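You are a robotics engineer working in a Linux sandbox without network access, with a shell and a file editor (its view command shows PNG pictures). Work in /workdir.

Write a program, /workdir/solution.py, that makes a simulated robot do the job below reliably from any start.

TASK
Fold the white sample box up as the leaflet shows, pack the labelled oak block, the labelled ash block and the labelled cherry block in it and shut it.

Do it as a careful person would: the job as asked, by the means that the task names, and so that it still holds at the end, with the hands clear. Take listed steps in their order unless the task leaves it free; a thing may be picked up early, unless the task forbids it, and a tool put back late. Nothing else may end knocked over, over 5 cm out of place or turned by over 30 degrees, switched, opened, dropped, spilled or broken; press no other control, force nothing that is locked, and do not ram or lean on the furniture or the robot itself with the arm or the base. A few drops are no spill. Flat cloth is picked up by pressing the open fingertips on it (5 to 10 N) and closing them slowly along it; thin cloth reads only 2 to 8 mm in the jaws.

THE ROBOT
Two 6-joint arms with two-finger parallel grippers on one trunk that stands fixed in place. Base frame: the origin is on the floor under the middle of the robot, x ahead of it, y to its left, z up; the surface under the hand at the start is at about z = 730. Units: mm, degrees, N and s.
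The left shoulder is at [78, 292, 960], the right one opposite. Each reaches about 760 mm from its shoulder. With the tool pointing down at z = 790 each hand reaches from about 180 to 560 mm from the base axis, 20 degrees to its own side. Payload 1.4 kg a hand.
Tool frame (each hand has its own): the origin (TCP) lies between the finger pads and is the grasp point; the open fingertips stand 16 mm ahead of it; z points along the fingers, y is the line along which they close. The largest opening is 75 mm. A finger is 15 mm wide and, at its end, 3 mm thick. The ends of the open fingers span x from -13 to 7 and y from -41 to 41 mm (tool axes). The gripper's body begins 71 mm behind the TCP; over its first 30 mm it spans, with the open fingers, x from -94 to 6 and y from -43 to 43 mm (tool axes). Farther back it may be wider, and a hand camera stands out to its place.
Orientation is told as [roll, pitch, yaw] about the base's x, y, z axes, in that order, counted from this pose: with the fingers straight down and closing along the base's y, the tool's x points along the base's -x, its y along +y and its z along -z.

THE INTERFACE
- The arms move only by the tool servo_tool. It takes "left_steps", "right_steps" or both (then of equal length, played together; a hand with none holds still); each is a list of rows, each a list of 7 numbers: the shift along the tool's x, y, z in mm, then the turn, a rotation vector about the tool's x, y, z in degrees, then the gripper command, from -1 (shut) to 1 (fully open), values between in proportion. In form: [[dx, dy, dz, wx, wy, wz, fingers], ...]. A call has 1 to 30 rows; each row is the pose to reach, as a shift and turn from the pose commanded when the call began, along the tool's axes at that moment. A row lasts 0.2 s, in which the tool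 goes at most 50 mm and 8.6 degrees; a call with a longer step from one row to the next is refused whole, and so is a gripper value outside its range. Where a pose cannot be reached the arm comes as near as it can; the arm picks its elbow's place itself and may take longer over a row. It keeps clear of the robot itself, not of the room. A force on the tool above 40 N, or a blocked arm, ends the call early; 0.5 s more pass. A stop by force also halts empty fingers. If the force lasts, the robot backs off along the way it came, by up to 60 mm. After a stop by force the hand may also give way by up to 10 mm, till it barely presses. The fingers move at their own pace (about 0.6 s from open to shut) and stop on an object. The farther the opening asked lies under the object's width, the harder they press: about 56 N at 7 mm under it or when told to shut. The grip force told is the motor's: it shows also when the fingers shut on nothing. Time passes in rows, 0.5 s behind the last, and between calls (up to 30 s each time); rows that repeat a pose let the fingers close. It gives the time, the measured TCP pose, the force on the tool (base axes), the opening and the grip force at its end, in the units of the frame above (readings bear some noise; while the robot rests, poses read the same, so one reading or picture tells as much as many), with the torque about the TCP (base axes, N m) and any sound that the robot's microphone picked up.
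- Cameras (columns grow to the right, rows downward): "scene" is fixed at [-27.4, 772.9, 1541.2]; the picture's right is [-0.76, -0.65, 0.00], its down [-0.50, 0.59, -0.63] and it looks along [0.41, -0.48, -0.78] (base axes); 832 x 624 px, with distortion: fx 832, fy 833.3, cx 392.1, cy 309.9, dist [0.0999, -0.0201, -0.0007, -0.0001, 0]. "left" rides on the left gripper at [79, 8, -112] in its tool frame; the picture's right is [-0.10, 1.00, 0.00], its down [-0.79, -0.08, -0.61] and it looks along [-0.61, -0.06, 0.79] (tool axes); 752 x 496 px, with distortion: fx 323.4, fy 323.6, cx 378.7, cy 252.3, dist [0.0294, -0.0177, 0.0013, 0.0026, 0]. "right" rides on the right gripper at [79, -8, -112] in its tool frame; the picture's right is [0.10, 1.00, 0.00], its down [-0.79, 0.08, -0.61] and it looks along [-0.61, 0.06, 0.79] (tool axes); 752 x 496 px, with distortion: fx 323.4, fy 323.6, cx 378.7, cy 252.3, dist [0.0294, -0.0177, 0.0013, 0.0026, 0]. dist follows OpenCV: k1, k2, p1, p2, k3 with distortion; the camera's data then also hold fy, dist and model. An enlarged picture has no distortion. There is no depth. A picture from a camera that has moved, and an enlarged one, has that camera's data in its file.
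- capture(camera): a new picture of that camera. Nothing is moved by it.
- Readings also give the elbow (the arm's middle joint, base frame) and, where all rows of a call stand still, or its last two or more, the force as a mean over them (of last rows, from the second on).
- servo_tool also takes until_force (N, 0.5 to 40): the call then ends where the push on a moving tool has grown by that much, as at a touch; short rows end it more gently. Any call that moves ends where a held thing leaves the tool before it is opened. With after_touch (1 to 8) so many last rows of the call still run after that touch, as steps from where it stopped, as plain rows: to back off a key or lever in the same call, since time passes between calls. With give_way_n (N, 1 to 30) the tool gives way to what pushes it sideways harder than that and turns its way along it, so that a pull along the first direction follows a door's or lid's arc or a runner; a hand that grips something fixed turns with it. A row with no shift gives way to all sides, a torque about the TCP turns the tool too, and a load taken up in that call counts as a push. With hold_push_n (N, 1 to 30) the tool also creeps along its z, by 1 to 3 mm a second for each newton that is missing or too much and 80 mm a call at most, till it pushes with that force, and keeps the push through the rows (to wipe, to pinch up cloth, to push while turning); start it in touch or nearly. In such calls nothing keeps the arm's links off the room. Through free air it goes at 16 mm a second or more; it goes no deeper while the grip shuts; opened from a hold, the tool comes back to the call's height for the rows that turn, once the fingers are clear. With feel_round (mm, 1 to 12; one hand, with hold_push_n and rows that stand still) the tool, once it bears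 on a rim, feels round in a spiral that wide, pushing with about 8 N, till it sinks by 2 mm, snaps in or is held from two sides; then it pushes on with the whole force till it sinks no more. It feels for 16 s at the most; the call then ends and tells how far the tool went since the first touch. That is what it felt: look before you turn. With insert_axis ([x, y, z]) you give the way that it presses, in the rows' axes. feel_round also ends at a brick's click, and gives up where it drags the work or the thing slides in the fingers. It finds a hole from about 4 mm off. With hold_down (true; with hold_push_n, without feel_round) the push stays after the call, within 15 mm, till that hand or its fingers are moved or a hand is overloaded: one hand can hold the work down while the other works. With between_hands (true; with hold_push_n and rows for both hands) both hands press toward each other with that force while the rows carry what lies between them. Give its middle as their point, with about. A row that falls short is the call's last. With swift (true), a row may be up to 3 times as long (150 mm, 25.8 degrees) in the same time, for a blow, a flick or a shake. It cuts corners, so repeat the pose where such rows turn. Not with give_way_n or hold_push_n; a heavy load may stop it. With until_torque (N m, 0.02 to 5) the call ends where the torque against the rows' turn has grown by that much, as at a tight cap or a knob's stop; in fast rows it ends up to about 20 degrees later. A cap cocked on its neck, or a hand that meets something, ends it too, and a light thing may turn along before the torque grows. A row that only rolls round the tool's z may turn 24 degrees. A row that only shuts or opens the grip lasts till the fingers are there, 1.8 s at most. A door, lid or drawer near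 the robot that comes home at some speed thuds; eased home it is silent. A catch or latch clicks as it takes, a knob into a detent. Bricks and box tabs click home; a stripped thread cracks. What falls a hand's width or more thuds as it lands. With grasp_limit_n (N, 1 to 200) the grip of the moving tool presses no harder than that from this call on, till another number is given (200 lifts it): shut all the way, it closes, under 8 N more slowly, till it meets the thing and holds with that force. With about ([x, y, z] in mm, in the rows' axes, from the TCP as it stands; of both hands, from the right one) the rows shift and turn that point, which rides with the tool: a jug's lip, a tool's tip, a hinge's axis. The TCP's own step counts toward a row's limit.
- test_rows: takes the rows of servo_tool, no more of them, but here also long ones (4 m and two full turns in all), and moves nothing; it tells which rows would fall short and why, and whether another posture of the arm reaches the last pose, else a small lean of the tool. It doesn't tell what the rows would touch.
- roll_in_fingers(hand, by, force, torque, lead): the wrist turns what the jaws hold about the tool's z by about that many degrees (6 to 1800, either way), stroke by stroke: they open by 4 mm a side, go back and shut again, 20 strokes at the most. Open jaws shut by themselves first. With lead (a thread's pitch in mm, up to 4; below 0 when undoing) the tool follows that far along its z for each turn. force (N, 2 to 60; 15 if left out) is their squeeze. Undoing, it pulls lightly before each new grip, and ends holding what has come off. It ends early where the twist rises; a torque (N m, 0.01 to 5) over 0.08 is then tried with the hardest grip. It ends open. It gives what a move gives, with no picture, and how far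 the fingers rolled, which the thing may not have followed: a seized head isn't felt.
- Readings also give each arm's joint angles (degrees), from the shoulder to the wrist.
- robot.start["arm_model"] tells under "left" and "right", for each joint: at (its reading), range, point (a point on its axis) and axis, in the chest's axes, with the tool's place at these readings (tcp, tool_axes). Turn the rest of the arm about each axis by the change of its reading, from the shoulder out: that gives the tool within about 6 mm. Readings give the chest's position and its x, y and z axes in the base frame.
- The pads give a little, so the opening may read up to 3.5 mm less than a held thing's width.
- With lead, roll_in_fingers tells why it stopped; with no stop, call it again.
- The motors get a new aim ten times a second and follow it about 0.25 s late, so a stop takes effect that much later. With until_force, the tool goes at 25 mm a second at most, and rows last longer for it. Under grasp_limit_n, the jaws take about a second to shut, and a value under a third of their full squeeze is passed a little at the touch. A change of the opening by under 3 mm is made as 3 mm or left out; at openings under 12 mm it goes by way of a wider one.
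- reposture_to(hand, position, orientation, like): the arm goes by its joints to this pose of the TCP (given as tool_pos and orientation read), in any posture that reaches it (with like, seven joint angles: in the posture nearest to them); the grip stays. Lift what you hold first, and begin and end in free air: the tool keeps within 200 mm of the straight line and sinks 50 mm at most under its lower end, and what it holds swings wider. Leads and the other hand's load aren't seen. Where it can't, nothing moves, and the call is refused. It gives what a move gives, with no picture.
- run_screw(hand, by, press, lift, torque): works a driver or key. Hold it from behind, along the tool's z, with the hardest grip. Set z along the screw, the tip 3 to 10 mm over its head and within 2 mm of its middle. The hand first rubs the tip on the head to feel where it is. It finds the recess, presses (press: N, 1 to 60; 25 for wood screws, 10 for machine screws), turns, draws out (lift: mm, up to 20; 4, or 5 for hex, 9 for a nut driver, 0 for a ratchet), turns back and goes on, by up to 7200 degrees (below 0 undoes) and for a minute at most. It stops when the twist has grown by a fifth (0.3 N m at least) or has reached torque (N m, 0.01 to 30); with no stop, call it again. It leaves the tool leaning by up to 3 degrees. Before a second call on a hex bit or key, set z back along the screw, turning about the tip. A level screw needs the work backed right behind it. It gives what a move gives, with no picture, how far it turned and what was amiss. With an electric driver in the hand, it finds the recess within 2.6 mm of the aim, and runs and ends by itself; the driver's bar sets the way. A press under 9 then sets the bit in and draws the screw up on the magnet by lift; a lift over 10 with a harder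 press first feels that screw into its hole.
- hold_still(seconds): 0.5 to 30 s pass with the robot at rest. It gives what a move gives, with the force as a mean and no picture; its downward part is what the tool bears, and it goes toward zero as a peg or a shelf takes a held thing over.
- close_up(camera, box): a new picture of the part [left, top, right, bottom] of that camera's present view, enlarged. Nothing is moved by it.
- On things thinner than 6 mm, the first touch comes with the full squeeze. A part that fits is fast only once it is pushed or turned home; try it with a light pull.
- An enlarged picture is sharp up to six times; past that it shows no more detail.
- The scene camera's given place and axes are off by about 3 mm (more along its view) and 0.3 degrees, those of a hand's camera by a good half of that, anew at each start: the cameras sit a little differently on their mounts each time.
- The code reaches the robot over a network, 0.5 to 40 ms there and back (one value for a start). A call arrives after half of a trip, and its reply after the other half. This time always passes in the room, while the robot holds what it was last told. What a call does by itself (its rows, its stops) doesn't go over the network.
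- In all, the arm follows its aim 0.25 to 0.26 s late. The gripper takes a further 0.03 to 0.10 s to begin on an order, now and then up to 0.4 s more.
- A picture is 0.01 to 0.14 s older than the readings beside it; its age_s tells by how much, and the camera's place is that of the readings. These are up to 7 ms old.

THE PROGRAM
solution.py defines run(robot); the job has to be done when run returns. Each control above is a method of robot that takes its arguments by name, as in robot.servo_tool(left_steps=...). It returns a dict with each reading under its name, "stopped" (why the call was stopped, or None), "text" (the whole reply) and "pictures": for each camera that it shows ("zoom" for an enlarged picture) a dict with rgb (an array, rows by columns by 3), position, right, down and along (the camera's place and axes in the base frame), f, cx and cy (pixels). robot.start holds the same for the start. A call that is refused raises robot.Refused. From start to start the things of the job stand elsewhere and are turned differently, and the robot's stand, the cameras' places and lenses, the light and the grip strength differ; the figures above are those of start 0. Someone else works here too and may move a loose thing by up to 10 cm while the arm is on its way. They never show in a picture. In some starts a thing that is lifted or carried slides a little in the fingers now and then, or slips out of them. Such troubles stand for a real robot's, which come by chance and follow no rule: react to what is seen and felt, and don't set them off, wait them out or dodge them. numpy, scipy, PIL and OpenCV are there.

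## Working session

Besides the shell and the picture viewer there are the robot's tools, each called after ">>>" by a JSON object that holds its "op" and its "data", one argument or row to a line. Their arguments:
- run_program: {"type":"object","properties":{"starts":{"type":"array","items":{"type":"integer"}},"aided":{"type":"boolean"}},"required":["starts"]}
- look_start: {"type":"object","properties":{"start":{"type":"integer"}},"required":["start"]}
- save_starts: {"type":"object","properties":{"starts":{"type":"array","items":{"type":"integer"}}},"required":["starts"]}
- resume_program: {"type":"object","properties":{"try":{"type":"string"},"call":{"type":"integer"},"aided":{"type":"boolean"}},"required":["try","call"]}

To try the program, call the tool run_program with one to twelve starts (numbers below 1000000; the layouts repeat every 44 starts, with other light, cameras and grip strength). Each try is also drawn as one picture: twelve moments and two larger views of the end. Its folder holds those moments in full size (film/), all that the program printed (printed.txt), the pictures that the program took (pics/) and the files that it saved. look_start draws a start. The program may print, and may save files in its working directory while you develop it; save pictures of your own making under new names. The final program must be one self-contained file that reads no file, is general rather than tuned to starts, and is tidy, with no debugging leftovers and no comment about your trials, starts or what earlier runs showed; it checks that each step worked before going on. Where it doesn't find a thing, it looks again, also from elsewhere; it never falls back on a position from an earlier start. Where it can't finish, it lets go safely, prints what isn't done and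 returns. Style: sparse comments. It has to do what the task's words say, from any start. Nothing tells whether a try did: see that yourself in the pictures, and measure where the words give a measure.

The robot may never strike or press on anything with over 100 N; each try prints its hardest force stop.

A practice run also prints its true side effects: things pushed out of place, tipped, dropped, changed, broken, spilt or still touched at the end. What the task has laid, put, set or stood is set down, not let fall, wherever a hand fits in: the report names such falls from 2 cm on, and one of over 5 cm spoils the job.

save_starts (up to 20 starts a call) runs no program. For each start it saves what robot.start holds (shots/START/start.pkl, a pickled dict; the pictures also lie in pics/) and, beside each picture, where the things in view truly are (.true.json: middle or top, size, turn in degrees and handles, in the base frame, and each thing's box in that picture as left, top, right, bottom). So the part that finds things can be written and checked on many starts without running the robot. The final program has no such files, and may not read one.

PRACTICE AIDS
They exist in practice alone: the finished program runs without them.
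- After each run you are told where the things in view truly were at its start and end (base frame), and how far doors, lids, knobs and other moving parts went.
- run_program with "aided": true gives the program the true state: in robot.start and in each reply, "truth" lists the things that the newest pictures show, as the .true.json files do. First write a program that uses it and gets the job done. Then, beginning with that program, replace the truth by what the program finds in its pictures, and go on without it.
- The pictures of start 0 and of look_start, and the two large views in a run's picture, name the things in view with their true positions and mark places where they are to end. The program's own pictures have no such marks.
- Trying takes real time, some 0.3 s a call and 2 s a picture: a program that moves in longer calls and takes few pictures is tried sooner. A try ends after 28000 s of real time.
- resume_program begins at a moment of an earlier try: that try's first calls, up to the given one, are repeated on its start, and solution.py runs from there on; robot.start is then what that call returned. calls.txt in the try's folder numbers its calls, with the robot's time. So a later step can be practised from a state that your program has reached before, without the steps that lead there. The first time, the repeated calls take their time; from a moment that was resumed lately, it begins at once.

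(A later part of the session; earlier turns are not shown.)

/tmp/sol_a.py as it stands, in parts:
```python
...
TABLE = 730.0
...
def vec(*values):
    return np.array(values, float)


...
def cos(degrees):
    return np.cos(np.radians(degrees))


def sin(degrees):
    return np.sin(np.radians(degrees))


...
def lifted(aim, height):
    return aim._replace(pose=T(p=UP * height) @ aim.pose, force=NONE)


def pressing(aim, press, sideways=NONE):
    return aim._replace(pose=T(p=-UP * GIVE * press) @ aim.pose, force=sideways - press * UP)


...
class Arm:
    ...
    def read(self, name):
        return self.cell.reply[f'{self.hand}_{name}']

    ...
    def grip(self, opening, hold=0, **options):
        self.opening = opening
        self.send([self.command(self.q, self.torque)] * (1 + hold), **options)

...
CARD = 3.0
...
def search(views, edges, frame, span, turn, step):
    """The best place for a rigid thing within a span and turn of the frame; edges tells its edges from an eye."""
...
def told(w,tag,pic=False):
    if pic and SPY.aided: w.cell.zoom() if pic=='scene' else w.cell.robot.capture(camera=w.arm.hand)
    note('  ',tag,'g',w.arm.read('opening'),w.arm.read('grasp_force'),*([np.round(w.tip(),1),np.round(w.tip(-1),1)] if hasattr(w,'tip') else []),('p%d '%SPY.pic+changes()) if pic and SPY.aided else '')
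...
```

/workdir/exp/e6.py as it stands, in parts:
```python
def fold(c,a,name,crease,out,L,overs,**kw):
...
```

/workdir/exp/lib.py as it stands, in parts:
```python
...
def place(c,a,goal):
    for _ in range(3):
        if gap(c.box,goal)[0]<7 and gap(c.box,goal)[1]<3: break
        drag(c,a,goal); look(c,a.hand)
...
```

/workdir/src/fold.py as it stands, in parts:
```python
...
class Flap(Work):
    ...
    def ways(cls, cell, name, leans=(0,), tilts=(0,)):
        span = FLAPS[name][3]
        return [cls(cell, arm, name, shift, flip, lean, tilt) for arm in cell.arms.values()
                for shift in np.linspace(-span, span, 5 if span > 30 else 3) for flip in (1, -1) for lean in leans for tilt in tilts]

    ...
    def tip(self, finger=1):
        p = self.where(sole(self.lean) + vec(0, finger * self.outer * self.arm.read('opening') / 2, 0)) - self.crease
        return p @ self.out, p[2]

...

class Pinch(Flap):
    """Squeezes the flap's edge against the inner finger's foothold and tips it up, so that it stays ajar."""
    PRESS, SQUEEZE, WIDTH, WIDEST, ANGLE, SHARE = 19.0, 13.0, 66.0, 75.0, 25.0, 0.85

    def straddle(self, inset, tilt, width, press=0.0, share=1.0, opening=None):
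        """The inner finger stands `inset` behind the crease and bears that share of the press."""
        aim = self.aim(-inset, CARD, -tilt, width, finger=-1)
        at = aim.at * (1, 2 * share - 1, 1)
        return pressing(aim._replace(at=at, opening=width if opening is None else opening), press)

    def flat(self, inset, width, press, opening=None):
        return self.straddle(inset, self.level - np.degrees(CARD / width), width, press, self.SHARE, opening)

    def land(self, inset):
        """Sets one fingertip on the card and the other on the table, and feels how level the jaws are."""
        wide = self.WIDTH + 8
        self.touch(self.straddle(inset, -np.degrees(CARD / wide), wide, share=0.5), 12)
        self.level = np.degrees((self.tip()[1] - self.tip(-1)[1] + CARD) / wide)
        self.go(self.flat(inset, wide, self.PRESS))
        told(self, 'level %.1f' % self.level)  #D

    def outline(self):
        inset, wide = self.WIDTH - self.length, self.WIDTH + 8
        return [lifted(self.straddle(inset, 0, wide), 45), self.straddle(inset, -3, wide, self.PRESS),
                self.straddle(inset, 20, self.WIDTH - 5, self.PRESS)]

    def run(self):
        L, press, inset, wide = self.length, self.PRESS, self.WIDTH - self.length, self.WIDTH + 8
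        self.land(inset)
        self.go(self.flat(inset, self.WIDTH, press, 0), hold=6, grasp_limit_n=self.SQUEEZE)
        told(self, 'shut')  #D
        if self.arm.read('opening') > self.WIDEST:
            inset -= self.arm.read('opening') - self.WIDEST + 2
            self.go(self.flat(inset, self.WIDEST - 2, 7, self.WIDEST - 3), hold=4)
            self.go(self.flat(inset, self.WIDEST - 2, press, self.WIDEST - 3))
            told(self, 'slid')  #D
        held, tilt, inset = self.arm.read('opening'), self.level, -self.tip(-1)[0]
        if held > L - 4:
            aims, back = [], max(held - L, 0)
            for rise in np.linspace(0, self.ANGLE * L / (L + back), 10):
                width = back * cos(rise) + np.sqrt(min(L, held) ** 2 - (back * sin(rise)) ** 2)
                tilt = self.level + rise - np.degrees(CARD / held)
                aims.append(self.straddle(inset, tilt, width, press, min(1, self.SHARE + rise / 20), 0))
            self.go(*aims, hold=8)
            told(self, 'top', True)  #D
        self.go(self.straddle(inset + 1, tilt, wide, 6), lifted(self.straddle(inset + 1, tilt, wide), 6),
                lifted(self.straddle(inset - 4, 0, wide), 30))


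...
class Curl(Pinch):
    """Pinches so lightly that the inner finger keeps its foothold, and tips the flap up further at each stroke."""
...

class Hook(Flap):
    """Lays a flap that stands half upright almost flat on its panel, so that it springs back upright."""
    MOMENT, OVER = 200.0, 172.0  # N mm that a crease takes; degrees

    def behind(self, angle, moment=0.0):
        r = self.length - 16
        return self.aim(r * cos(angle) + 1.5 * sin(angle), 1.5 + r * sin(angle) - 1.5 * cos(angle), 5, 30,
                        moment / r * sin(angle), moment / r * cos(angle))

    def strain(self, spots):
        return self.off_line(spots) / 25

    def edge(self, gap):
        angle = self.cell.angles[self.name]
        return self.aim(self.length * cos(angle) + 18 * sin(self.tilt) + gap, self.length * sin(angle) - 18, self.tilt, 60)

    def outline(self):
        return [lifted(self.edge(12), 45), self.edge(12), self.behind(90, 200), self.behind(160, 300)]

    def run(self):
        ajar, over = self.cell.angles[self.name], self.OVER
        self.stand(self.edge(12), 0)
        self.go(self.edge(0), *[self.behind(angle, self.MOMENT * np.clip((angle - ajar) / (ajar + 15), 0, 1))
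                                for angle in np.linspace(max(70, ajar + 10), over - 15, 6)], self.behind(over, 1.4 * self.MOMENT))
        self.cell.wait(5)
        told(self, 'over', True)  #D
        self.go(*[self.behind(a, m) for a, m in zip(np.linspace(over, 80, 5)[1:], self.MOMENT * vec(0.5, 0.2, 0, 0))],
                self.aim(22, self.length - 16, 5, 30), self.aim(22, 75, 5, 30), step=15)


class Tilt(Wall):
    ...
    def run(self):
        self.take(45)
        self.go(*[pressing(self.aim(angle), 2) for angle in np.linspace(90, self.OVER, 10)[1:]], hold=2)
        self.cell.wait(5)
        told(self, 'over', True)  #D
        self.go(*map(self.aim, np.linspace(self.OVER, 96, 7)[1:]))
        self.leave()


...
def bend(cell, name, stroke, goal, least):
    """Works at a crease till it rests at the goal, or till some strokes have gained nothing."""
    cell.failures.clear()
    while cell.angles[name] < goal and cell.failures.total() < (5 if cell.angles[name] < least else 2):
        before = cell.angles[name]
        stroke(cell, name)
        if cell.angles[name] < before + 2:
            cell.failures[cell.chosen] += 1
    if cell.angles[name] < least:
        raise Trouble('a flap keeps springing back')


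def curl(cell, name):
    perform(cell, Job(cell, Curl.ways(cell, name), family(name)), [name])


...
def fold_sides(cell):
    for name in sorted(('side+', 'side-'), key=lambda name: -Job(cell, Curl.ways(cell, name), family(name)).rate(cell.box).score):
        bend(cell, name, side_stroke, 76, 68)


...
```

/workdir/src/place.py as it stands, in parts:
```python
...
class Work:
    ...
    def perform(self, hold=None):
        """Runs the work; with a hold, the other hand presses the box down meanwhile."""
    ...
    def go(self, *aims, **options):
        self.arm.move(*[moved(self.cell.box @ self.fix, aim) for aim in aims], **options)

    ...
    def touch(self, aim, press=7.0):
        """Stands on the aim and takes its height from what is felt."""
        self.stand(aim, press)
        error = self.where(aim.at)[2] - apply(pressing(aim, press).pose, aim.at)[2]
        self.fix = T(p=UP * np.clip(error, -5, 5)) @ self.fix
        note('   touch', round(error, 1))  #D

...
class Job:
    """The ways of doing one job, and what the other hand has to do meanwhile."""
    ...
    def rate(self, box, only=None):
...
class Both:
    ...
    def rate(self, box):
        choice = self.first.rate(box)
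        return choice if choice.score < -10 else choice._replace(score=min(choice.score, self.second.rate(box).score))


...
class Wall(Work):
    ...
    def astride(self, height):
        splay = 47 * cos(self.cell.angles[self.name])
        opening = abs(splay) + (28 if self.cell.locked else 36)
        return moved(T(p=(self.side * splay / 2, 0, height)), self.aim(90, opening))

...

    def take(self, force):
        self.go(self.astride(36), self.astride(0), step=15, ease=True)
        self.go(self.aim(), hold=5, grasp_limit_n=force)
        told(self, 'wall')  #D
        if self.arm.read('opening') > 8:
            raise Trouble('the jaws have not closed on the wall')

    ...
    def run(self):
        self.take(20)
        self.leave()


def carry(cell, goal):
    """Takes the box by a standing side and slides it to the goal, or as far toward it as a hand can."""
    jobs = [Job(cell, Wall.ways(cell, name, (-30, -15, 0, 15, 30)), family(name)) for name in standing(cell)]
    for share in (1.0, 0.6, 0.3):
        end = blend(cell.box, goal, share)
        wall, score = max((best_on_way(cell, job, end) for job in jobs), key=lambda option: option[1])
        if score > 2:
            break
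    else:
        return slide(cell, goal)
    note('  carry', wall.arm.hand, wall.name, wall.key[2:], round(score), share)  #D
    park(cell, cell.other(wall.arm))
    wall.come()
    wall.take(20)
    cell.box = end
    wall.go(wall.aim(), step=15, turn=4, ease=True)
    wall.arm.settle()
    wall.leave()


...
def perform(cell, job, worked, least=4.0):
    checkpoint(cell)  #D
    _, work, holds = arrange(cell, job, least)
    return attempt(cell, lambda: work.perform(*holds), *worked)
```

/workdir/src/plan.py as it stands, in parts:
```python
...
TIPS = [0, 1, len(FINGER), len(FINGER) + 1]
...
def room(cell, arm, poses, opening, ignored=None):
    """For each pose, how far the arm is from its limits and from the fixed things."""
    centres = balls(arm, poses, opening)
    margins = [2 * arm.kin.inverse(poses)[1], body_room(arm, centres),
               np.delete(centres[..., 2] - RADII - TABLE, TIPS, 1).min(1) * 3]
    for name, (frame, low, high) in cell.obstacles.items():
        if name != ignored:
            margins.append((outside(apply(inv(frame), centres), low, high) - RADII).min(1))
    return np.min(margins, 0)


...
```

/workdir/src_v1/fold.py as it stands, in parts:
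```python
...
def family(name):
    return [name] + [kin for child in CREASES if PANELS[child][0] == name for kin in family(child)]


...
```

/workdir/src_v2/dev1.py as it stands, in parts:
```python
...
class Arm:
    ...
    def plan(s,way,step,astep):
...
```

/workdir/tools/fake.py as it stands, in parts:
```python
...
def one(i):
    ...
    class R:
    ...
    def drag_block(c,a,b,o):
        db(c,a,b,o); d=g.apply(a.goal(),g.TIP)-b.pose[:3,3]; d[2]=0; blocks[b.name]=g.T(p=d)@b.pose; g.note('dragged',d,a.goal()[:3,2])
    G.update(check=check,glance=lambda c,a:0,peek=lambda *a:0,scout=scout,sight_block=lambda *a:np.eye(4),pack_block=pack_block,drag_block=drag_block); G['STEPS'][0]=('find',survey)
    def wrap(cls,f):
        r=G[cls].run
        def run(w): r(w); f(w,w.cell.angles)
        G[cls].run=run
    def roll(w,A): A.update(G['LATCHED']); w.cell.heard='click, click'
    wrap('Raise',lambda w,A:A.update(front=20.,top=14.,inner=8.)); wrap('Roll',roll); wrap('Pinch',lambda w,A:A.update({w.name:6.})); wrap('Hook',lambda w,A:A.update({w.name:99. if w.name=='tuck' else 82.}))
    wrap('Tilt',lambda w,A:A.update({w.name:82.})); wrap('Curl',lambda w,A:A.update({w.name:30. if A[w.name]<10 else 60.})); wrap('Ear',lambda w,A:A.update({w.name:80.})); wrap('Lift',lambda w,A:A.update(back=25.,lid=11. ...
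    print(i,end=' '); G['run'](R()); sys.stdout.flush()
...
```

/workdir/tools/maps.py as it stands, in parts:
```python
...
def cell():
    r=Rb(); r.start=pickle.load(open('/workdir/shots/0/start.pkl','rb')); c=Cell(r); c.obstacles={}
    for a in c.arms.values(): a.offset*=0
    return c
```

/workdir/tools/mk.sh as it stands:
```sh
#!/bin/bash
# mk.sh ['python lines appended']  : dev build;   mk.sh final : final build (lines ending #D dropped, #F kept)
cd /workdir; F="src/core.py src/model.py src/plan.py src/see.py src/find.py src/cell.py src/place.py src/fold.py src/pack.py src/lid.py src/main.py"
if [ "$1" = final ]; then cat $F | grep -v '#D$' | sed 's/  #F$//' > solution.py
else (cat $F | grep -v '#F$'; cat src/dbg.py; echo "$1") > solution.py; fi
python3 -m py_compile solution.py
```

```bash
cd /workdir
python3 - <<'E'
import re
p='/workdir/src/fold.py'; s=open(p).read()
a=s.index('class Pinch(Flap):'); b=s.index('class Hook(Flap):')
new='''class Pinch(Flap):
    """Squeezes the flap's edge against the inner finger's foothold and tips it up, so that it stays ajar."""
    PRESS, WIDTH, WIDEST, TILTS, SHARE = 19.5, 66.0, 75.0, (10, 20), 0.85

    def __init__(self, *manner):
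        super().__init__(*manner)
        self.ajar, self.level, self.wide = max(0, self.cell.angles[self.name]), 0.0, self.WIDTH + 8
        self.inset = min(self.WIDTH - self.length * cos(self.ajar), 42)

    def straddle(self, inset, tilt, width, press=0.0, share=1.0, opening=None):
        """The inner finger stands `inset` behind the crease and bears that share of the press."""
        aim = self.aim(-inset, CARD, -tilt, width, finger=-1)
        at = aim.at * (1, 2 * share - 1, 1)
        return pressing(aim._replace(at=at, opening=width if opening is None else opening), press)

    def flat(self, width, press, opening=None):
        return self.straddle(self.inset, self.level - np.degrees(CARD / width), width, press, self.SHARE, opening)

    def land(self):
        """Sets one fingertip on the card and the other on the table, and feels how level the jaws are."""
        self.touch(self.straddle(self.inset, -np.degrees(CARD / self.wide), self.wide, share=0.5), 12)
        self.level = np.degrees((self.tip()[1] - self.tip(-1)[1] + CARD) / self.wide)
        self.go(self.flat(self.wide, self.PRESS))

    def outline(self):
        return [lifted(self.straddle(self.inset, 0, self.wide), 45), self.straddle(self.inset, -3, self.wide, self.PRESS),
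                self.straddle(self.inset, 20, self.WIDTH - 5, self.PRESS)]

    def run(self):
        L, ajar, press = self.length, self.ajar, self.PRESS
        self.land()
        self.go(self.flat(self.WIDTH, press, 0), hold=9, grasp_limit_n=12.5)
        told(self, 'shut')  #D
        if self.arm.read('opening') > self.WIDEST:
            self.inset -= self.arm.read('opening') - self.WIDEST + 2
            self.go(self.flat(self.WIDEST - 2, 7, self.WIDEST - 3), hold=4)
            self.go(self.flat(self.WIDEST - 2, press, self.WIDEST - 3))
            told(self, 'slid')  #D
        held, foot, aims, tilt = self.arm.read('opening'), -self.tip(-1)[0], [], 0.0
        for angle in np.arange(ajar + 3, 90, 3):
            reach = held + L * (cos(angle) - cos(ajar)) + 1.5 * (sin(angle) - sin(ajar))
            height = L * sin(angle) - 1.5
            tilt = np.degrees(np.arctan2(height, reach) - np.arcsin(min(1, (L * sin(ajar) + 1.5) / np.hypot(reach, height))))
            aim = self.straddle(foot, self.level + tilt, reach * cos(tilt) + height * sin(tilt), press,
                                min(1, self.SHARE + (angle - ajar) / 20), 0)
            aims.append(aim._replace(force=aim.force - 3 * self.out * min(1, (tilt + 3) / 15)))
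            if tilt > self.TILTS[int(ajar > 3.5)]:
                break
        if held > L - 4:
            self.go(*aims, hold=12)
            told(self, 'top', True)  #D
            self.go(self.straddle(foot + 1, tilt, min(75, self.arm.read('opening') + 10), 8),
                    self.straddle(foot + 1, tilt / 2, self.wide - 2, 5))
        clear = self.straddle(foot + 1, 0, self.wide)
        self.go(pressing(clear, 3), lifted(clear, 6), lifted(self.straddle(foot - 8, 0, self.wide), 55))


class FrontPinch(Pinch):
    """The inner finger has to stand on the narrow wall top, or two creases share the bend and both spring back."""
    WIDTH, WIDEST, TILTS = 54.0, 49.0, (22, 22)


class Nip(Pinch):
    """Shuts the jaws on a flap that is ajar: its edge stays on the outer pad while the hand rises with it."""
    PRESS, OVER, SLANT = 12.0, 110.0, 4.0

    def holding(self, angle, width, press=1.0):
        L, tilt = self.length, min(self.SLANT, 90 - angle)
        edge = vec(L * cos(angle) + 1.5 * sin(angle), 1.5 + L * sin(angle) - 1.5 * cos(angle))
        aim = self.aim(*(edge - L * sin(self.ajar) * vec(sin(tilt), cos(tilt))), tilt - self.level, width or CARD)
        return pressing(aim._replace(at=aim.at * (1, 0, 1), opening=width), press)

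    def outline(self):
        return super().outline()[:2] + [self.holding(self.OVER, 0)]

    def run(self):
        reach, angles = self.length * cos(self.ajar), np.arange(self.ajar, 90 - self.SLANT)
        widths = (self.length * sin(self.ajar) * cos(angles + self.SLANT) + CARD) / sin(angles + self.SLANT)
        self.land()
        self.go(self.flat(self.WIDTH, self.PRESS, self.WIDTH - 1), hold=2, grasp_limit_n=200)
        aims = [self.holding(self.ajar, width, 9) for width in np.linspace(61, reach, int((61 - reach) / 4) + 2)]
        for width in np.linspace(reach, 13, max(2, int((reach - 13) / 3.2) + 1))[1:]:
            angle = np.interp(-width, -widths, angles)
            aims += [self.holding(angle, width, np.interp(angle, (15, 40), (6, 2.5)))] * 2
        self.go(*aims, hold=1)
        self.go(*[self.holding(a, 0) for a in np.linspace(min(angle + 12, 90), 90, 6)], grasp_limit_n=50)
        self.go(*[self.holding(a, 0) for a in np.linspace(90, self.OVER, 4)], hold=17)
        told(self, 'over', True)  #D
        loose = self.holding(85, 0, 0)._replace(opening=50.0)
        self.go(self.holding(85, 0, 0))
        self.go(loose, loose, lifted(loose, 45), grasp_limit_n=200)


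'''
s=s[:a]+new+s[b:]
s=s.replace('''def curl(cell, name):
    perform(cell, Job(cell, Curl.ways(cell, name), family(name)), [name])
''','''def curling(cell, name):
    return Job(cell, (Pinch if cell.angles[name] < 11 else Nip).ways(cell, name), family(name))


def curl(cell, name):
    perform(cell, curling(cell, name), [name])
''')
s=s.replace("-Job(cell, Curl.ways(cell, name), family(name)).rate(cell.box).score","-curling(cell, name).rate(cell.box).score")
s=s.replace("        if cell.angles[name] < before + 2:","        if cell.angles[name] < before + 1.5:").replace("(5 if cell.angles[name] < least else 2)","(8 if cell.angles[name] < least else 2)")
open(p,'w').write(s)
p='/workdir/src/place.py'; s=open(p).read()
s=s.replace('''    def take(self, force):
        self.go(self.astride(36), self.astride(0), step=15, ease=True)
        self.go(self.aim(), hold=5, grasp_limit_n=force)
''','''    def take(self):
        self.go(self.astride(36), self.astride(0), step=15, ease=True)
        self.go(self.aim(90, 14), hold=1, grasp_limit_n=200)
        self.arm.grip(0.0, grasp_limit_n=45)
''').replace("self.take(20)","self.take()").replace("wall.take(20)","wall.take()")
open(p,'w').write(s)
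p='/workdir/src/fold.py'; s=open(p).read(); s=s.replace("self.take(45)","self.take()"); open(p,'w').write(s)
p='/workdir/src/plan.py'; s=open(p).read()
s=s.replace('''    for name, (frame, low, high) in cell.obstacles.items():
        if name != ignored:''','''    # A finger that came down on card beyond the table's edge would tip the box off.
    margins.append(np.maximum(centres[:, TIPS, 0] - cell.table_edge - 15, 3 * (centres[:, TIPS, 2] - TABLE - 40)).min(1))
    for name, (frame, low, high) in cell.obstacles.items():
        if name != ignored:''')
open(p,'w').write(s)
p='/workdir/tools/fake.py'; s=open(p).read()
s=s.replace("wrap('Pinch',lambda w,A:A.update({w.name:6.}))","wrap('Pinch',lambda w,A:A.update({w.name:6. if A[w.name]<3 else 14.}))").replace("wrap('Curl',lambda w,A:A.update({w.name:30. if A[w.name]<10 else 60.}))","wrap('Nip',lambda w,A:A.update({w.name:60.}))")
s=s.replace("        def run(w): r(w); f(w,w.cell.angles)","        def run(w):\n            R.thick=(48 if w.name=='inner' else 64) if cls=='Pinch' else 2.4; r(w); R.thick=2.4; f(w,w.cell.angles)").replace("(48 if w.name=='inner' else 64) if cls=='Pinch'","(48 if getattr(w,'name','')=='inner' else 64) if cls=='Pinch'")
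open(p,'w').write(s)
E
tools/mk.sh; cat > tools/fakes.sh <<'E'
#!/bin/bash
# offline dry run of the given layouts on two CPUs
cd /workdir; export OMP_NUM_THREADS=1 OPENBLAS_NUM_THREADS=1; L=("$@"); A=(); B=(); for i in "${!L[@]}"; do (( i % 2 )) && B+=(${L[$i]}) || A+=(${L[$i]}); done
python3 tools/fake.py ${A[@]} > /tmp/fa.txt 2>&1 & python3 tools/fake.py ${B[@]} > /tmp/fb.txt 2>&1; wait
cat /tmp/fa.txt /tmp/fb.txt | sed 's/The box is folded.*/OK/; s/Not done: \([a-z]* [a-z]* [a-z]*\).*(/\1 (/' | sort -n | tr '\n' ';'
E
chmod +x tools/fakes.sh; (tools/fakes.sh $(seq 0 43) > /tmp/fakes.txt 2>&1 &); sleep 5; echo started
```

```text
started
```

>>> {"op": "run_program", "data": {
  "starts": [0,17,12,1],
  "aided": true
}}

```text
start 0: the program ran to its end; ended at 1208 s after 691 calls; force stops 0; side effects: none; picture: runs/074_start0/film.png
truly, at the start (base frame, mm): white sample box middle [336.0, 246.0, 731.0], turned -7.0 degrees; labelled oak block middle [517.0, -143.0, 751.0], turned 71.0 degrees; white sample box inside top [336.0, 248.0, 733.0], turned -7.0 degrees; labelled ash block middle [441.0, -117.0, 751.0], turned 71.0 degrees; labelled cherry block middle [366.0, -90.0, 751.0], turned 71.0 degrees; order board middle [441.0, -117.0, 736.0], turned 71.0 degrees; white sample box inner wall middle [317.0, 82.0, 731.0], turned to 0.0 degrees (shut 90.0, open 0.0); white sample box front wall middle [324.0, 136.0, 731.0], turned to -0.0 degrees (shut 90.0, open 0.0); white sample box wall top middle [320.0, 109.0, 731.0], turned to -0.0 degrees (shut 90.0, open 0.0); white sample box left front ear middle [204.0, 148.0, 731.0], turned to -0.0 degrees (shut 90.0, open 0.0); white sample box left side middle [216.0, 260.0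, 731.0], turned to 0.0 degrees (shut 90.0, open 0.0); white sample box right front ear middle [443.0, 121.0, 731.0], turned to -0.0 degrees (shut 90.0, open 0.0); white sample box right side middle [456.0, 232.0, 731.0], turned to 0.0 degrees (shut 90.0, open 0.0); white sample box back wall middle [349.0, 356.0, 731.0], turned to -0.0 degrees (shut 90.0, open 0.0); white sample box left back ear middle [229.0, 369.0, 731.0], turned to 0.0 degrees (shut 90.0, open 0.0); white sample box right back ear middle [469.0, 342.0, 731.0], turned to 0.0 degrees (shut 90.0, open 0.0)
truly, at the end (base frame, mm): white sample box middle [353.0, 228.0, 732.0], turned 36.0 degrees; labelled oak block middle [517.0, -143.0, 751.0], turned 71.0 degrees; white sample box inside top [352.0, 230.0, 733.0], turned 36.0 degrees; labelled ash block middle [441.0, -117.0, 751.0], turned 71.0 degrees; labelled cherry block middle [366.0, -90.0, 751.0], turned 71.0 degrees; white sample box right back ear middle [363.0, 346.0, 762.0], turned to 76.3 degrees (shut 90.0, open 0.0); white sample box right side middle [436.0, 289.0, 755.0], turned to 74.0 degrees (shut 90.0, open 0.0); white sample box back wall middle [288.0, 317.0, 732.0], turned to 0.0 degrees (shut 90.0, open 0.0); white sample box left back ear middle [242.0, 255.0, 759.0], turned to 80.5 degrees (shut 90.0, open 0.0); white sample box right lid wing middle [312.0, 470.0, 732.0], turned to 0.6 degrees (shut 90.0, open 0.0); white sample box lid middle [225.0, 402.0, 731.0], turned to 0.0 degrees (shut 90.0, open 0.0); white sample box left side middle [273.0, 169.0, 755.0], turned to 82.4 degrees (shut 90.0, open 0.0); white sample box right front ear middle [470.0, 198.0, 762.0], turned to 69.4 degrees (shut 90.0, open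 0.0); white sample box left lid wing middle [134.0, 339.0, 732.0], turned to 1.2 degrees (shut 90.0, open 0.0); white sample box lid flap middle [165.0, 484.0, 732.0], turned to 0.0 degrees (shut 90.0, open 0.0); white sample box left front ear middle [348.0, 115.0, 759.0], turned to 79.6 degrees (shut 90.0, open 0.0)
truly, parts that move: white sample box inner wall turns from 90 (shut) to 0 (open) degrees: 0 at the start, 0 to 6.7 on the way, 6.7 at the end; white sample box front wall turns from 90 (shut) to 0 (open) degrees: -0 at the start, -3.2 to 2.3 on the way, -0.1 at the end; white sample box wall top turns from 90 (shut) to 0 (open) degrees: -0 at the start, -0.1 to 2.8 on the way, -0 at the end; white sample box left front ear turns from 90 (shut) to 0 (open) degrees: -0 at the start, -9.8 to 143 on the way, 79.6 at the end; white sample box left side turns from 90 (shut) to 0 (open) degrees: 0 at the start, 0 to 140.8 on the way, 82.4 at the end; white sample box right front ear turns from 90 (shut) to 0 (open) degrees: -0 at the start, -15.3 to 123.3 on the way, 69.4 at the end; white sample box right side turns from 90 (shut) to 0 (open) degrees: 0 at the start, 0 to 143.3 on the way, 74 at the end; white sample box back wall turns from 90 (shut) to 0 (open) degrees: -0 at the start, -2.3 to 0.5 on the way, 0 at the end
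Not done: raising the front wall, locking the front wall, folding the lid's flaps, packing the blocks, shutting the lid (the front wall keeps springing back).

start 17: the program ran to its end; ended at 404 s after 234 calls; force stops 0; side effects: none; picture: runs/074_start17/film.png
truly, at the start (base frame, mm): white sample box middle [469.0, 211.0, 731.0], turned 22.0 degrees; labelled oak block middle [742.0, -149.0, 751.0], turned 66.0 degrees; white sample box inside top [468.0, 213.0, 733.0], turned 22.0 degrees; labelled ash block middle [669.0, -116.0, 751.0], turned 66.0 degrees; labelled cherry block middle [596.0, -84.0, 751.0], turned 66.0 degrees; white sample box left side middle [357.0, 166.0, 731.0], turned to 0.0 degrees (shut 90.0, open 0.0); white sample box left back ear middle [316.0, 268.0, 731.0], turned to 0.0 degrees (shut 90.0, open 0.0); white sample box left front ear middle [399.0, 61.0, 731.0], turned to -0.0 degrees (shut 90.0, open 0.0); white sample box back wall middle [427.0, 314.0, 731.0], turned to -0.0 degrees (shut 90.0, open 0.0); white sample box left lid wing middle [284.0, 373.0, 731.0], turned to 0.0 degrees (shut 90.0, open 0.0); white sample box inner wall middle [531.0, 58.0, 731.0], turned to -0.0 degrees (shut 90.0, open 0.0); white sample box front wall middle [510.0, 108.0, 731.0], turned to -0.0 degrees (shut 90.0, open 0.0); white sample box wall top middle [521.0, 83.0, 731.0], turned to -0.0 degrees (shut 90.0, open 0.0); white sample box lid middle [387.0, 411.0, 731.0], turned to -0.0 degrees (shut 90.0, open 0.0); order board middle [669.0, -116.0, 736.0], turned 66.0 degrees; white sample box right side middle [581.0, 256.0, 731.0], turned to 0.0 degrees (shut 90.0, open 0.0)
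truly, at the end (base frame, mm): white sample box middle [473.0, 204.0, 732.0], turned 21.0 degrees; labelled oak block middle [742.0, -149.0, 751.0], turned 66.0 degrees; white sample box inside top [473.0, 206.0, 733.0], turned 21.0 degrees; labelled ash block middle [669.0, -116.0, 751.0], turned 66.0 degrees; labelled cherry block middle [596.0, -84.0, 751.0], turned 66.0 degrees; white sample box left lid wing middle [290.0, 368.0, 732.0], turned to 0.0 degrees (shut 90.0, open 0.0); white sample box lid middle [394.0, 405.0, 732.0], turned to -0.0 degrees (shut 90.0, open 0.0); white sample box left back ear middle [321.0, 263.0, 733.0], turned to 0.0 degrees (shut 90.0, open 0.0); white sample box back wall middle [433.0, 307.0, 732.0], turned to 0.0 degrees (shut 90.0, open 0.0); white sample box lid flap middle [357.0, 499.0, 731.0], turned to 0.0 degrees (shut 90.0, open 0.0); white sample box right lid wing middle [496.0, 449.0, 732.0], turned to 0.0 degrees (shut 90.0, open 0.0); white sample box left side middle [361.0, 160.0, 733.0], turned to 3.9 degrees (shut 90.0, open 0.0); white sample box right back ear middle [545.0, 351.0, 732.0], turned to 0.0 degrees (shut 90.0, open 0.0); white sample box right side middle [585.0, 248.0, 732.0], turned to 0.0 degrees (shut 90.0, open 0.0); white sample box left front ear middle [402.0, 55.0, 733.0], turned to 0.0 degrees (shut 90.0, open 0.0)
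truly, parts that move: white sample box left side turns from 90 (shut) to 0 (open) degrees: 0 at the start, 0 to 16.9 on the way, 3.9 at the end; white sample box left back ear turns from 90 (shut) to 0 (open) degrees: 0 at the start, 0 to 0 on the way, 0 at the end; white sample box left front ear turns from 90 (shut) to 0 (open) degrees: -0 at the start, -0 to -0 on the way, 0 at the end; white sample box back wall turns from 90 (shut) to 0 (open) degrees: -0 at the start, -0 to -0 on the way, 0 at the end; white sample box left lid wing turns from 90 (shut) to 0 (open) degrees: 0 at the start, 0 to 0 on the way, 0 at the end; white sample box inner wall turns from 90 (shut) to 0 (open) degrees: -0 at the start, -0 to -0 on the way, -0 at the end; white sample box front wall turns from 90 (shut) to 0 (open) degrees: -0 at the start, -0 to -0 on the way, 0 at the end; white sample box wall top turns from 90 (shut) to 0 (open) degrees: -0 at the start, -0 to -0 on the way, -0 at the end
Not done: folding the sides up, folding the ears in, raising the front wall, locking the front wall, folding the lid's flaps, packing the blocks, shutting the lid (a flap keeps springing back).

start 12: the program ran to its end; ended at 697 s after 409 calls; force stops 0; side effects: none; picture: runs/074_start12/film.png
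truly, at the start (base frame, mm): white sample box middle [424.0, 129.0, 731.0], turned -4.0 degrees; labelled oak block middle [399.0, -262.0, 751.0], turned -75.0 degrees; white sample box inside top [424.0, 130.0, 733.0], turned -4.0 degrees; labelled ash block middle [477.0, -242.0, 751.0], turned -75.0 degrees; labelled cherry block middle [554.0, -222.0, 751.0], turned -75.0 degrees; white sample box left front ear middle [297.0, 24.0, 731.0], turned to -0.0 degrees (shut 90.0, open 0.0); white sample box left side middle [304.0, 136.0, 731.0], turned to 0.0 degrees (shut 90.0, open 0.0); white sample box front wall middle [417.0, 18.0, 731.0], turned to -0.0 degrees (shut 90.0, open 0.0); white sample box wall top middle [416.0, -9.0, 731.0], turned to -0.0 degrees (shut 90.0, open 0.0); white sample box inner wall middle [414.0, -36.0, 731.0], turned to 0.0 degrees (shut 90.0, open 0.0); white sample box left back ear middle [311.0, 246.0, 731.0], turned to 0.0 degrees (shut 90.0, open 0.0); order board middle [477.0, -242.0, 736.0], turned -75.0 degrees; white sample box back wall middle [431.0, 239.0, 731.0], turned to -0.0 degrees (shut 90.0, open 0.0); white sample box right front ear middle [538.0, 9.0, 731.0], turned to -0.0 degrees (shut 90.0, open 0.0); white sample box right side middle [545.0, 121.0, 731.0], turned to 0.0 degrees (shut 90.0, open 0.0); white sample box left lid wing middle [328.0, 355.0, 731.0], turned to 0.0 degrees (shut 90.0, open 0.0)
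truly, at the end (base frame, mm): white sample box middle [537.0, 62.0, 732.0], turned 38.0 degrees; labelled oak block middle [399.0, -262.0, 751.0], turned -75.0 degrees; white sample box inside top [536.0, 63.0, 733.0], turned 38.0 degrees; labelled ash block middle [477.0, -242.0, 751.0], turned -75.0 degrees; labelled cherry block middle [554.0, -222.0, 751.0], turned -75.0 degrees; white sample box lid flap middle [343.0, 313.0, 732.0], turned to 0.0 degrees (shut 90.0, open 0.0); white sample box lid middle [405.0, 233.0, 731.0], turned to 0.0 degrees (shut 90.0, open 0.0); order board middle [477.0, -242.0, 736.0], turned -75.0 degrees; white sample box right lid wing middle [491.0, 303.0, 732.0], turned to 0.3 degrees (shut 90.0, open 0.0); white sample box left lid wing middle [315.0, 168.0, 732.0], turned to 0.1 degrees (shut 90.0, open 0.0); white sample box right back ear middle [539.0, 195.0, 757.0], turned to 37.7 degrees (shut 90.0, open 0.0); white sample box back wall middle [469.0, 149.0, 732.0], turned to -0.0 degrees (shut 90.0, open 0.0); white sample box left front ear middle [525.0, -89.0, 755.0], turned to -1.1 degrees (shut 90.0, open 0.0)
truly, parts that move: white sample box left front ear turns from 90 (shut) to 0 (open) degrees: -0 at the start, -8.1 to 0.2 on the way, -1.1 at the end; white sample box left side turns from 90 (shut) to 0 (open) degrees: 0 at the start, 0 to 140 on the way, 81.3 at the end; white sample box front wall turns from 90 (shut) to 0 (open) degrees: -0 at the start, -0 to 0.2 on the way, 0.2 at the end; white sample box wall top turns from 90 (shut) to 0 (open) degrees: -0 at the start, -0 to -0 on the way, 0 at the end; white sample box inner wall turns from 90 (shut) to 0 (open) degrees: 0 at the start, 0 to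 0 on the way, 0 at the end; white sample box left back ear turns from 90 (shut) to 0 (open) degrees: 0 at the start, -8.4 to 0.1 on the way, -1.1 at the end; white sample box back wall turns from 90 (shut) to 0 (open) degrees: -0 at the start, -0.4 to 0.3 on the way, -0 at the end; white sample box right front ear turns from 90 (shut) to 0 (open) degrees: -0 at the start, -14.8 to -0 on the way, -0.9 at the end
Not done: folding the ears in, raising the front wall, locking the front wall, folding the lid's flaps, packing the blocks, shutting the lid (the left arm was stopped).

start 1: the program ran to its end; ended at 1676 s after 917 calls; force stops 0; side effects: none; picture: runs/074_start1/film.png
truly, at the start (base frame, mm): white sample box middle [307.0, 78.0, 731.0], turned -8.0 degrees; labelled oak block middle [484.0, -327.0, 751.0], turned 38.0 degrees; white sample box inside top [307.0, 80.0, 733.0], turned -8.0 degrees; labelled ash block middle [434.0, -264.0, 751.0], turned 38.0 degrees; labelled cherry block middle [385.0, -201.0, 751.0], turned 38.0 degrees; white sample box front wall middle [292.0, -31.0, 731.0], turned to -0.0 degrees (shut 90.0, open 0.0); white sample box wall top middle [288.0, -58.0, 731.0], turned to -0.0 degrees (shut 90.0, open 0.0); white sample box inner wall middle [284.0, -85.0, 731.0], turned to 0.0 degrees (shut 90.0, open 0.0); white sample box left front ear middle [172.0, -16.0, 731.0], turned to -0.0 degrees (shut 90.0, open 0.0); white sample box left side middle [187.0, 95.0, 731.0], turned to 0.0 degrees (shut 90.0, open 0.0); white sample box right front ear middle [411.0, -49.0, 731.0], turned to -0.0 degrees (shut 90.0, open 0.0); white sample box right side middle [426.0, 62.0, 731.0],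 turned to 0.0 degrees (shut 90.0, open 0.0); white sample box back wall middle [322.0, 188.0, 731.0], turned to -0.0 degrees (shut 90.0, open 0.0); white sample box left back ear middle [202.0, 204.0, 731.0], turned to 0.0 degrees (shut 90.0, open 0.0); order board middle [434.0, -264.0, 736.0], turned 38.0 degrees; white sample box right back ear middle [441.0, 171.0, 731.0], turned to 0.0 degrees (shut 90.0, open 0.0)
truly, at the end (base frame, mm): white sample box middle [397.0, 155.0, 732.0], turned 1.0 degrees; labelled oak block middle [484.0, -327.0, 751.0], turned 38.0 degrees; white sample box inside top [397.0, 157.0, 733.0], turned 1.0 degrees; labelled ash block middle [434.0, -264.0, 751.0], turned 38.0 degrees; labelled cherry block middle [385.0, -201.0, 751.0], turned 38.0 degrees; white sample box left back ear middle [325.0, 241.0, 756.0], turned to 79.7 degrees (shut 90.0, open 0.0); white sample box left lid wing middle [281.0, 372.0, 732.0], turned to 1.1 degrees (shut 90.0, open 0.0); white sample box lid middle [392.0, 371.0, 732.0], turned to -0.1 degrees (shut 90.0, open 0.0); white sample box lid flap middle [390.0, 472.0, 732.0], turned to 0.0 degrees (shut 90.0, open 0.0); white sample box back wall middle [395.0, 266.0, 732.0], turned to 0.0 degrees (shut 90.0, open 0.0); white sample box right back ear middle [467.0, 250.0, 756.0], turned to 67.8 degrees (shut 90.0, open 0.0); order board middle [434.0, -264.0, 736.0], turned 38.0 degrees; white sample box right lid wing middle [503.0, 377.0, 732.0], turned to 0.4 degrees (shut 90.0, open 0.0); white sample box left side middle [300.0, 153.0, 756.0], turned to 88.5 degrees (shut 90.0, open 0.0); white sample box right side middle [495.0, 157.0, 756.0], turned to 88.5 degrees (shut 90.0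, open 0.0); white sample box wall top middle [399.0, 71.0, 780.0], turned to 74.3 degrees (shut 90.0, open 0.0)
truly, parts that move: white sample box front wall turns from 90 (shut) to 0 (open) degrees: -0 at the start, -3.2 to 93.1 on the way, 89.6 at the end; white sample box wall top turns from 90 (shut) to 0 (open) degrees: -0 at the start, -2 to 84.5 on the way, 74.3 at the end; white sample box inner wall turns from 90 (shut) to 0 (open) degrees: 0 at the start, -0.1 to 110.7 on the way, 104.5 at the end; white sample box left front ear turns from 90 (shut) to 0 (open) degrees: -0 at the start, -9 to 143.6 on the way, 89.6 at the end; white sample box left side turns from 90 (shut) to 0 (open) degrees: 0 at the start, 0 to 140.4 on the way, 88.5 at the end; white sample box right front ear turns from 90 (shut) to 0 (open) degrees: -0 at the start, -13.6 to 123.3 on the way, 89.6 at the end; white sample box right side turns from 90 (shut) to 0 (open) degrees: 0 at the start, 0 to 142.6 on the way, 88.5 at the end; white sample box back wall turns from 90 (shut) to 0 (open) degrees: -0 at the start, -2.1 to 3.8 on the way, 0 at the end
Not done: locking the front wall, folding the lid's flaps, packing the blocks, shutting the lid (the tabs stay out of their slots).
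```

```bash
cd /workdir; cat /tmp/fakes.txt; echo; cat > tools/brief.py <<'E'
# one line per stroke: python3 tools/brief.py run_start [from_call [to_call]]
import sys,re
a=int(sys.argv[2]) if len(sys.argv)>2 else 0; b=int(sys.argv[3]) if len(sys.argv)>3 else 99999
out=[]
for l in open(f'/workdir/runs/{sys.argv[1]}/log.txt'):
    m=re.match(r'(\d+) +(.*)',l.rstrip())
    if not m: out.append('\n'+l.rstrip()[:120]); continue
    n,t=int(m[1]),m[2]
    if not a<=n<=b or re.match('-- ck|glance|touch|level|searched|blocks|left|right|calib',t): continue
    t=re.sub(r'\s+',' ',t); t=re.sub(r'\.0\b','',t); t=re.sub(r'(\d)\.(?=[ \]])',r'\1',t)
    if t.startswith('DO'): out.append('\n%d '%n+re.sub(r'hold.*at','at',t[3:]).replace(', ',',').replace('left','L').replace('right','R').replace('score ','s').replace('front ear','fe').replace('back ear','be'))
    elif t.startswith('check'): out.append('> '+' '.join(re.findall(r'\S+~-?\d+',t))+(' '+re.search('BAD.*',t)[0] if 'BAD' in t else ''))
    elif re.match('==|carry|slide|pack|END|board',t): out.append('\n%d '%n+t)
    elif t.startswith('peek'): out.append(t[5:])
    elif re.match('!!|TROUBLE',t): out.append(t[:60])
    else: out.append(re.sub(r' box\(.*\)','',re.sub(r'\[.*\] ?| p\d+|g ','',t)).strip()+';')
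print(' '.join(out))
E
for s in 17 12; do python3 tools/brief.py 074_start$s 40; done; python3 tools/brief.py 074_start0 380
```

```text
0 OK;1 OK;2 OK;3 packing the blocks (0 of the blocks are in the box).;4 OK;5 OK;6 OK;7 packing the blocks (2 of the blocks are in the box).;8 raising the front (the front wall keeps springing back).;9 OK;10 OK;11 packing the blocks (2 of the blocks are in the box).;12 OK;13 OK;14 packing the blocks (the arms have no room at the box).;15 OK;16 OK;17 OK;18 OK;19 OK;20 OK;21 OK;22 OK;23 OK;24 OK;25 OK;26 OK;27 OK;28 packing the blocks (2 of the blocks are in the box).;29 OK;30 OK;31 OK;32 OK;33 OK;34 OK;35 packing the blocks (2 of the blocks are in the box).;36 OK;37 OK;38 OK;39 OK;40 OK;41 OK;42 OK;43 OK;

43 board [ 661.2 -130.9] 65 edge 312 >  
49 == folding the sides up t82 cpu14 wall93 
49 Pinch side- L [60,1,0,0] s15 at [465 208 21] shut 65.5 11.8; top 64.4 15.8 p25 side-=16; > side-~1 
70 Pinch side- L [60,1,0,0] s11 at [464 207 21] shut 66.1 11.3; top 64.1 10.3 p31 side-=15; > side-~1 
91 Pinch side- L [60,1,0,0] s7 at [464 207 21] shut 65 15.7; top 64.1 10.3 p37 side-=16; > side-~2 
112 slide left 28 >  
129 Pinch side- L [60,1,0,0] s15 at [474 204 21] shut 65 8.1; top 64.1 11.7 p48 side-=16; > side-~2 
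150 Pinch side- L [30,1,0,0] s13 at [473 203 21] shut 64.7 11; top 62.7 9.3 p54 side-=16; > side-~2 
171 Pinch side- L [60,1,0,0] s10 at [472 203 21] shut 62.7 11.9; top 62.2 7.5 p60 side-=16; > side-~3 
192 Pinch side- L [30,1,0,0] s8 at [471 202 21] shut 65.2 13.6; top 64.4 10 p66 side-=16; > side-~3 
212 Pinch side- L [60,1,0,0] s5 at [470 202 21] shut 65.2 14.6; top 64.7 10 p72 side-=17; > side-~3 p76 
234 END t404 cpu25 wall395 mem402

43 board [ 463.3 -256.5] -76 edge 264 >  
49 == folding the sides up t84 cpu14 wall96 
49 Pinch side+ L [60,-1,0,0] s14 at [418 124 -4] shut 64.8 16.2; top 0 42.1 p25; > side+~-0 
70 Pinch side+ L [60,-1,0,0] s11 at [421 123 -4] shut 63.7 15.2; top 12.9 0.1 p31; > side+~0 
91 Pinch side+ L [60,-1,0,0] s8 at [420 122 -4] shut 63.7 15.5; top 11.9 0 p37; > side+~0 
112 Pinch side+ L [60,1,0,0] s8 at [418 121 -4] shut 61.6 15.1; top 60.5 10.3 p43 side+=16; > side+~2 
131 Pinch side+ L [30,-1,0,0] s8 at [417 121 -4] shut 65.1 15.2; top 64 9.5 p49 side+=18; > side+~4 BAD side+:5/18 
152 Pinch side+ L [60,1,0,0] s8 at [418 121 -4] shut 64 11.7; top 4.2 0 p55 side+=10; > side+~10 
171 Pinch side+ L [30,-1,0,0] s12 at [414 121 -4] shut 64.4 15; top 44.4 12.3 p61 side+=32; > side+~17 
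192 Nip side+ L [0,1,0,0] s26 at [401 122 -5] !! stopped in row 25 (left hand): the held thing left the to over 2.1 56.3 p67 side+=109; > side+~59 
214 Tilt side+ L [0,1,0] s26 at [400 117 -5] wall 2.1 56; over 2.1 55.9 fe+=-15 side+=143 be+=-15; > side+~82 fe+~-0 be+~-2 
233 carry left side+ (0, 1, 0) 15 1 wall 2.1 55.7; > side+~82 
252 Pinch side- L [-60,-1,0,0] s21 at [429 126 -18] shut 64 14.9; top 63 9.6 p84 side-=16; > side-~1 
272 Pinch side- L [-60,-1,0,0] s21 at [429 126 -18] shut 64.4 15.1; top 63.7 10.5 p90 side-=17; > side-~2 
289 Pinch side- L [-60,1,0,0] s18 at [429 126 -18] shut 64.8 15; top 63.7 11.3 p96 side-=17; > side-~3 
309 Pinch side- L [-60,-1,0,0] s17 at [428 126 -18] shut 64 14.5; top 63 10 p102 side-=18; > side-~4 
328 Pinch side- L [-60,1,0,0] s15 at [429 125 -18] shut 64.8 14.9; top 62.3 10.4 p108 side-=32; > side-~11 
345 Nip side- L [-60,-1,0,0] s21 at [428 125 -18] over 2.1 55.8 p114 side-=108; > side-~60 
364 Tilt side- R [35,1,45] s19 at [434 122 -18] wall 2.1 56; over 2.1 56.4 fe-=-8 side-=140 be-=-8; > side-~82 fe-~-0 be-~-0 
385 == folding the ears in t657 cpu37 wall665 
385 Ear be+ L [-1,0] s9 at [438 127 -18] grasp 2.4 34.7; over 2.4 34.9 side+=90 be+=90; p127 be+=38 box(537, 62, 38, 0) 
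409 END t697 cpu38 wall702 mem383
> side-~25 
384 Nip side- L [0,1,0,0] s26 at [370 231 30] !! stopped in row 27 (left hand): the held thing left the to over 2.2 56.1 p119 side-=108; > side-~60 
407 Tilt side- L [-35,-1,30] s15 at [379 233 30] wall 2 56.6; over 2.2 56.1 fe-=-10 side-=141 be-=-10; > side-~83 fe-~-0 be-~-1 
428 == folding the ears in t744 cpu39 wall726 
428 Ear be+ L [-1,0] s25 at [383 231 30] grasp 2.3 34.4; over 2.5 36.1 side+=89 be+=138; > be+~77 side+~81 
454 carry left side+ (0, -1, 0) 27 1 wall 2.2 56.2; > side+~82 side-~83 
474 Ear fe+ L [1,-12] s21 at [350 254 -0] grasp 2.3 34.5; over 3.1 35.9 front=2 top=3 fe+=123 side+=78 back=-2; > fe+~70 side+~72 
499 Ear be- L [1,0] s26 at [373 254 -9] grasp 2.2 33.6; over 2.3 34.3 inner=2 front=-3 side-=89 be-=144; > be-~81 side-~83 
526 carry left side- (0, -1, 0) 27 1 wall 2.2 55.2; > side+~73 side-~83 
544 Ear fe- L [-1,24] s17 at [415 251 9] grasp 2.3 34.5; over 2.3 34.6 fe-=143 side-=89; > fe-~81 side-~83 
571 == raising the front wall t1006 cpu54 wall1003 
571 carry left side- (0, -1, 0) 26 1 wall 2.2 56.2; > side+~73 side-~82 
591 FrontPinch inner L [-15,-1,0,0] s13 at [350 230 36] shut 53.6 15.7; slid 46.6 0.1; !! stopped in row 22 (left hand): the arm was blocked (hand  TROUBLE the left arm was stopped p170 inner=7 > inner~7 
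616 Raise front L [-15,-1,0,14] s13 at [350 231 36] TROUBLE there is no clear way for the right arm p174 > front~-1 inner~9 
628 Raise front L [-15,-1,0,14] s12 at [350 231 36] TROUBLE there is no clear way for the right arm p178 > front~-1 inner~9 
640 Raise front L [0,-1,-10,14] s11 at [350 231 36] TROUBLE there is no clear way for the right arm p182 > front~-1 inner~9 
652 Raise front L [0,-1,0,14] s11 at [350 231 36] TROUBLE there is no clear way for the right arm p186 > front~-0 inner~8 
664 Raise front L [0,-1,-10,14] s10 at [350 231 36] TROUBLE there is no clear way for the right arm p190 > front~-0 inner~8 
676 Raise front L [15,-1,-10,14] s10 at [350 231 36] TROUBLE there is no clear way for the right arm p194 > front~-0 inner~8 p198 
691 END t1208 cpu77 wall1187 mem401
```

```bash
cd /workdir
sed -n '/^385 DO/,$p' runs/074_start12/log.txt | cut -c1-140; python3 tools/brief.py 074_start1 540 | cut -c1-420
```

```text
385 DO Ear back ear+ left [-1.0, 0.0] score 9 hold [   0. -165.] [ 0.  0. -1.] -12.0 at [438. 127. -18.]
390   glance p125 [ 1.3  0.6 -0.6] sup 82 0.83
397    grasp g 2.4 34.7 
400    over g 2.4 34.9 p126 side+=90 be+=90 box(535, 61, 37, 1)
409    peek p127 be+=38 box(537, 62, 38, 0)
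409 END t697 cpu38 wall702 mem383
wall 2.2 49.7; > side+~82 
555 carry left side- (0, -1, 0) 28 1 wall 2.1 49.5; > side+~83 side-~83 
575 Roll front R [-15,1,10,0] s16 at [411 150 1] rolled 45.8 0 p163 front=92 top=42 inner=50 fe-=106 fe+=105 side+=82; hard 0 35.8; down 0 35.4; down 0 36.5; !! stopped in row 4 (right hand): the arm was blocked (hand  TROUBLE the right arm was stopped p164 front=90 top=47 inner=33 fe-=94 side-=84 fe+=93 side+=84 > front~50 inner~57 
622 carry left side+ (0, 1, 0) 26 1 wall 2.1 50.2; > side+~82 side-~83 
640 Roll front R [-15,1,10,8] s23 at [396 150 0] rolled 46.9 0 p175 front=88 top=84 inner=62 fe-=89 side-=89 fe+=89 side+=89; hard 8.4 49.6; down 9.1 10.7; down 9.2 10.3; down 9.2 10.6; hard 8.5 49.8; down 9.1 9.7; down 9.1 9.7; down 9.1 10; hard 8.5 49.9; down 9.1 13.3; down 9.1 13.1; down 9.1 10.5; hard 8.8 50.3; down 9.2 8.5; down 9.2 8.8; down 9.2 8.6; hard 8.5 49.9; down 9.1 10.2; down 9.1 10.6; down 9.1 10.4; h
734 Roll front R [-15,1,10,0] s18 at [395 148 0] rolled 38.3 0.2 p182; hard 8.5 49.8; down 9.1 12.5; down 9.2 10.3; down 9.2 10.7; hard 8.5 49.9; down 9.1 10.4; down 9.2 10.3; down 9.1 10.1; hard 8.5 50.1; down 9.1 9.8; down 9.2 10.6; down 9.1 10.3; hard 8.7 50; down 9.1 12; down 9.1 12; down 9.1 11.9; hard 8.5 50; down 9.1 9.7; down 9.2 10.1; down 9.1 10.6; hard 8.5 50.2; down 9.1 9.8; down 9.1 10.8; down 9.1 10.7; 
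825 Roll front R [-15,1,10,8] s19 at [397 146 0] rolled 39.3 1 p189; hard 8.4 49.8; down 9.1 10.5; down 9.1 10.6; down 9.1 10.7; hard 8.5 49.9; down 9.1 10.6; down 9.1 9.7; down 9.1 10.3; hard 8.5 50.3; down 9.1 9.8; down 9.1 10.1; down 9.1 10.1; hard 8.6 50.4; down 9.1 12.3; down 9.1 12; down 9.1 12.3; hard 8.5 50; down 9.1 9.8; down 9.2 10.5; down 9.2 10.1; hard 8.4 50.3; down 9.1 10.3; down 9.1 9.7; down 9.1 10.6;
917 END t1676 cpu80 wall2261 mem443
```

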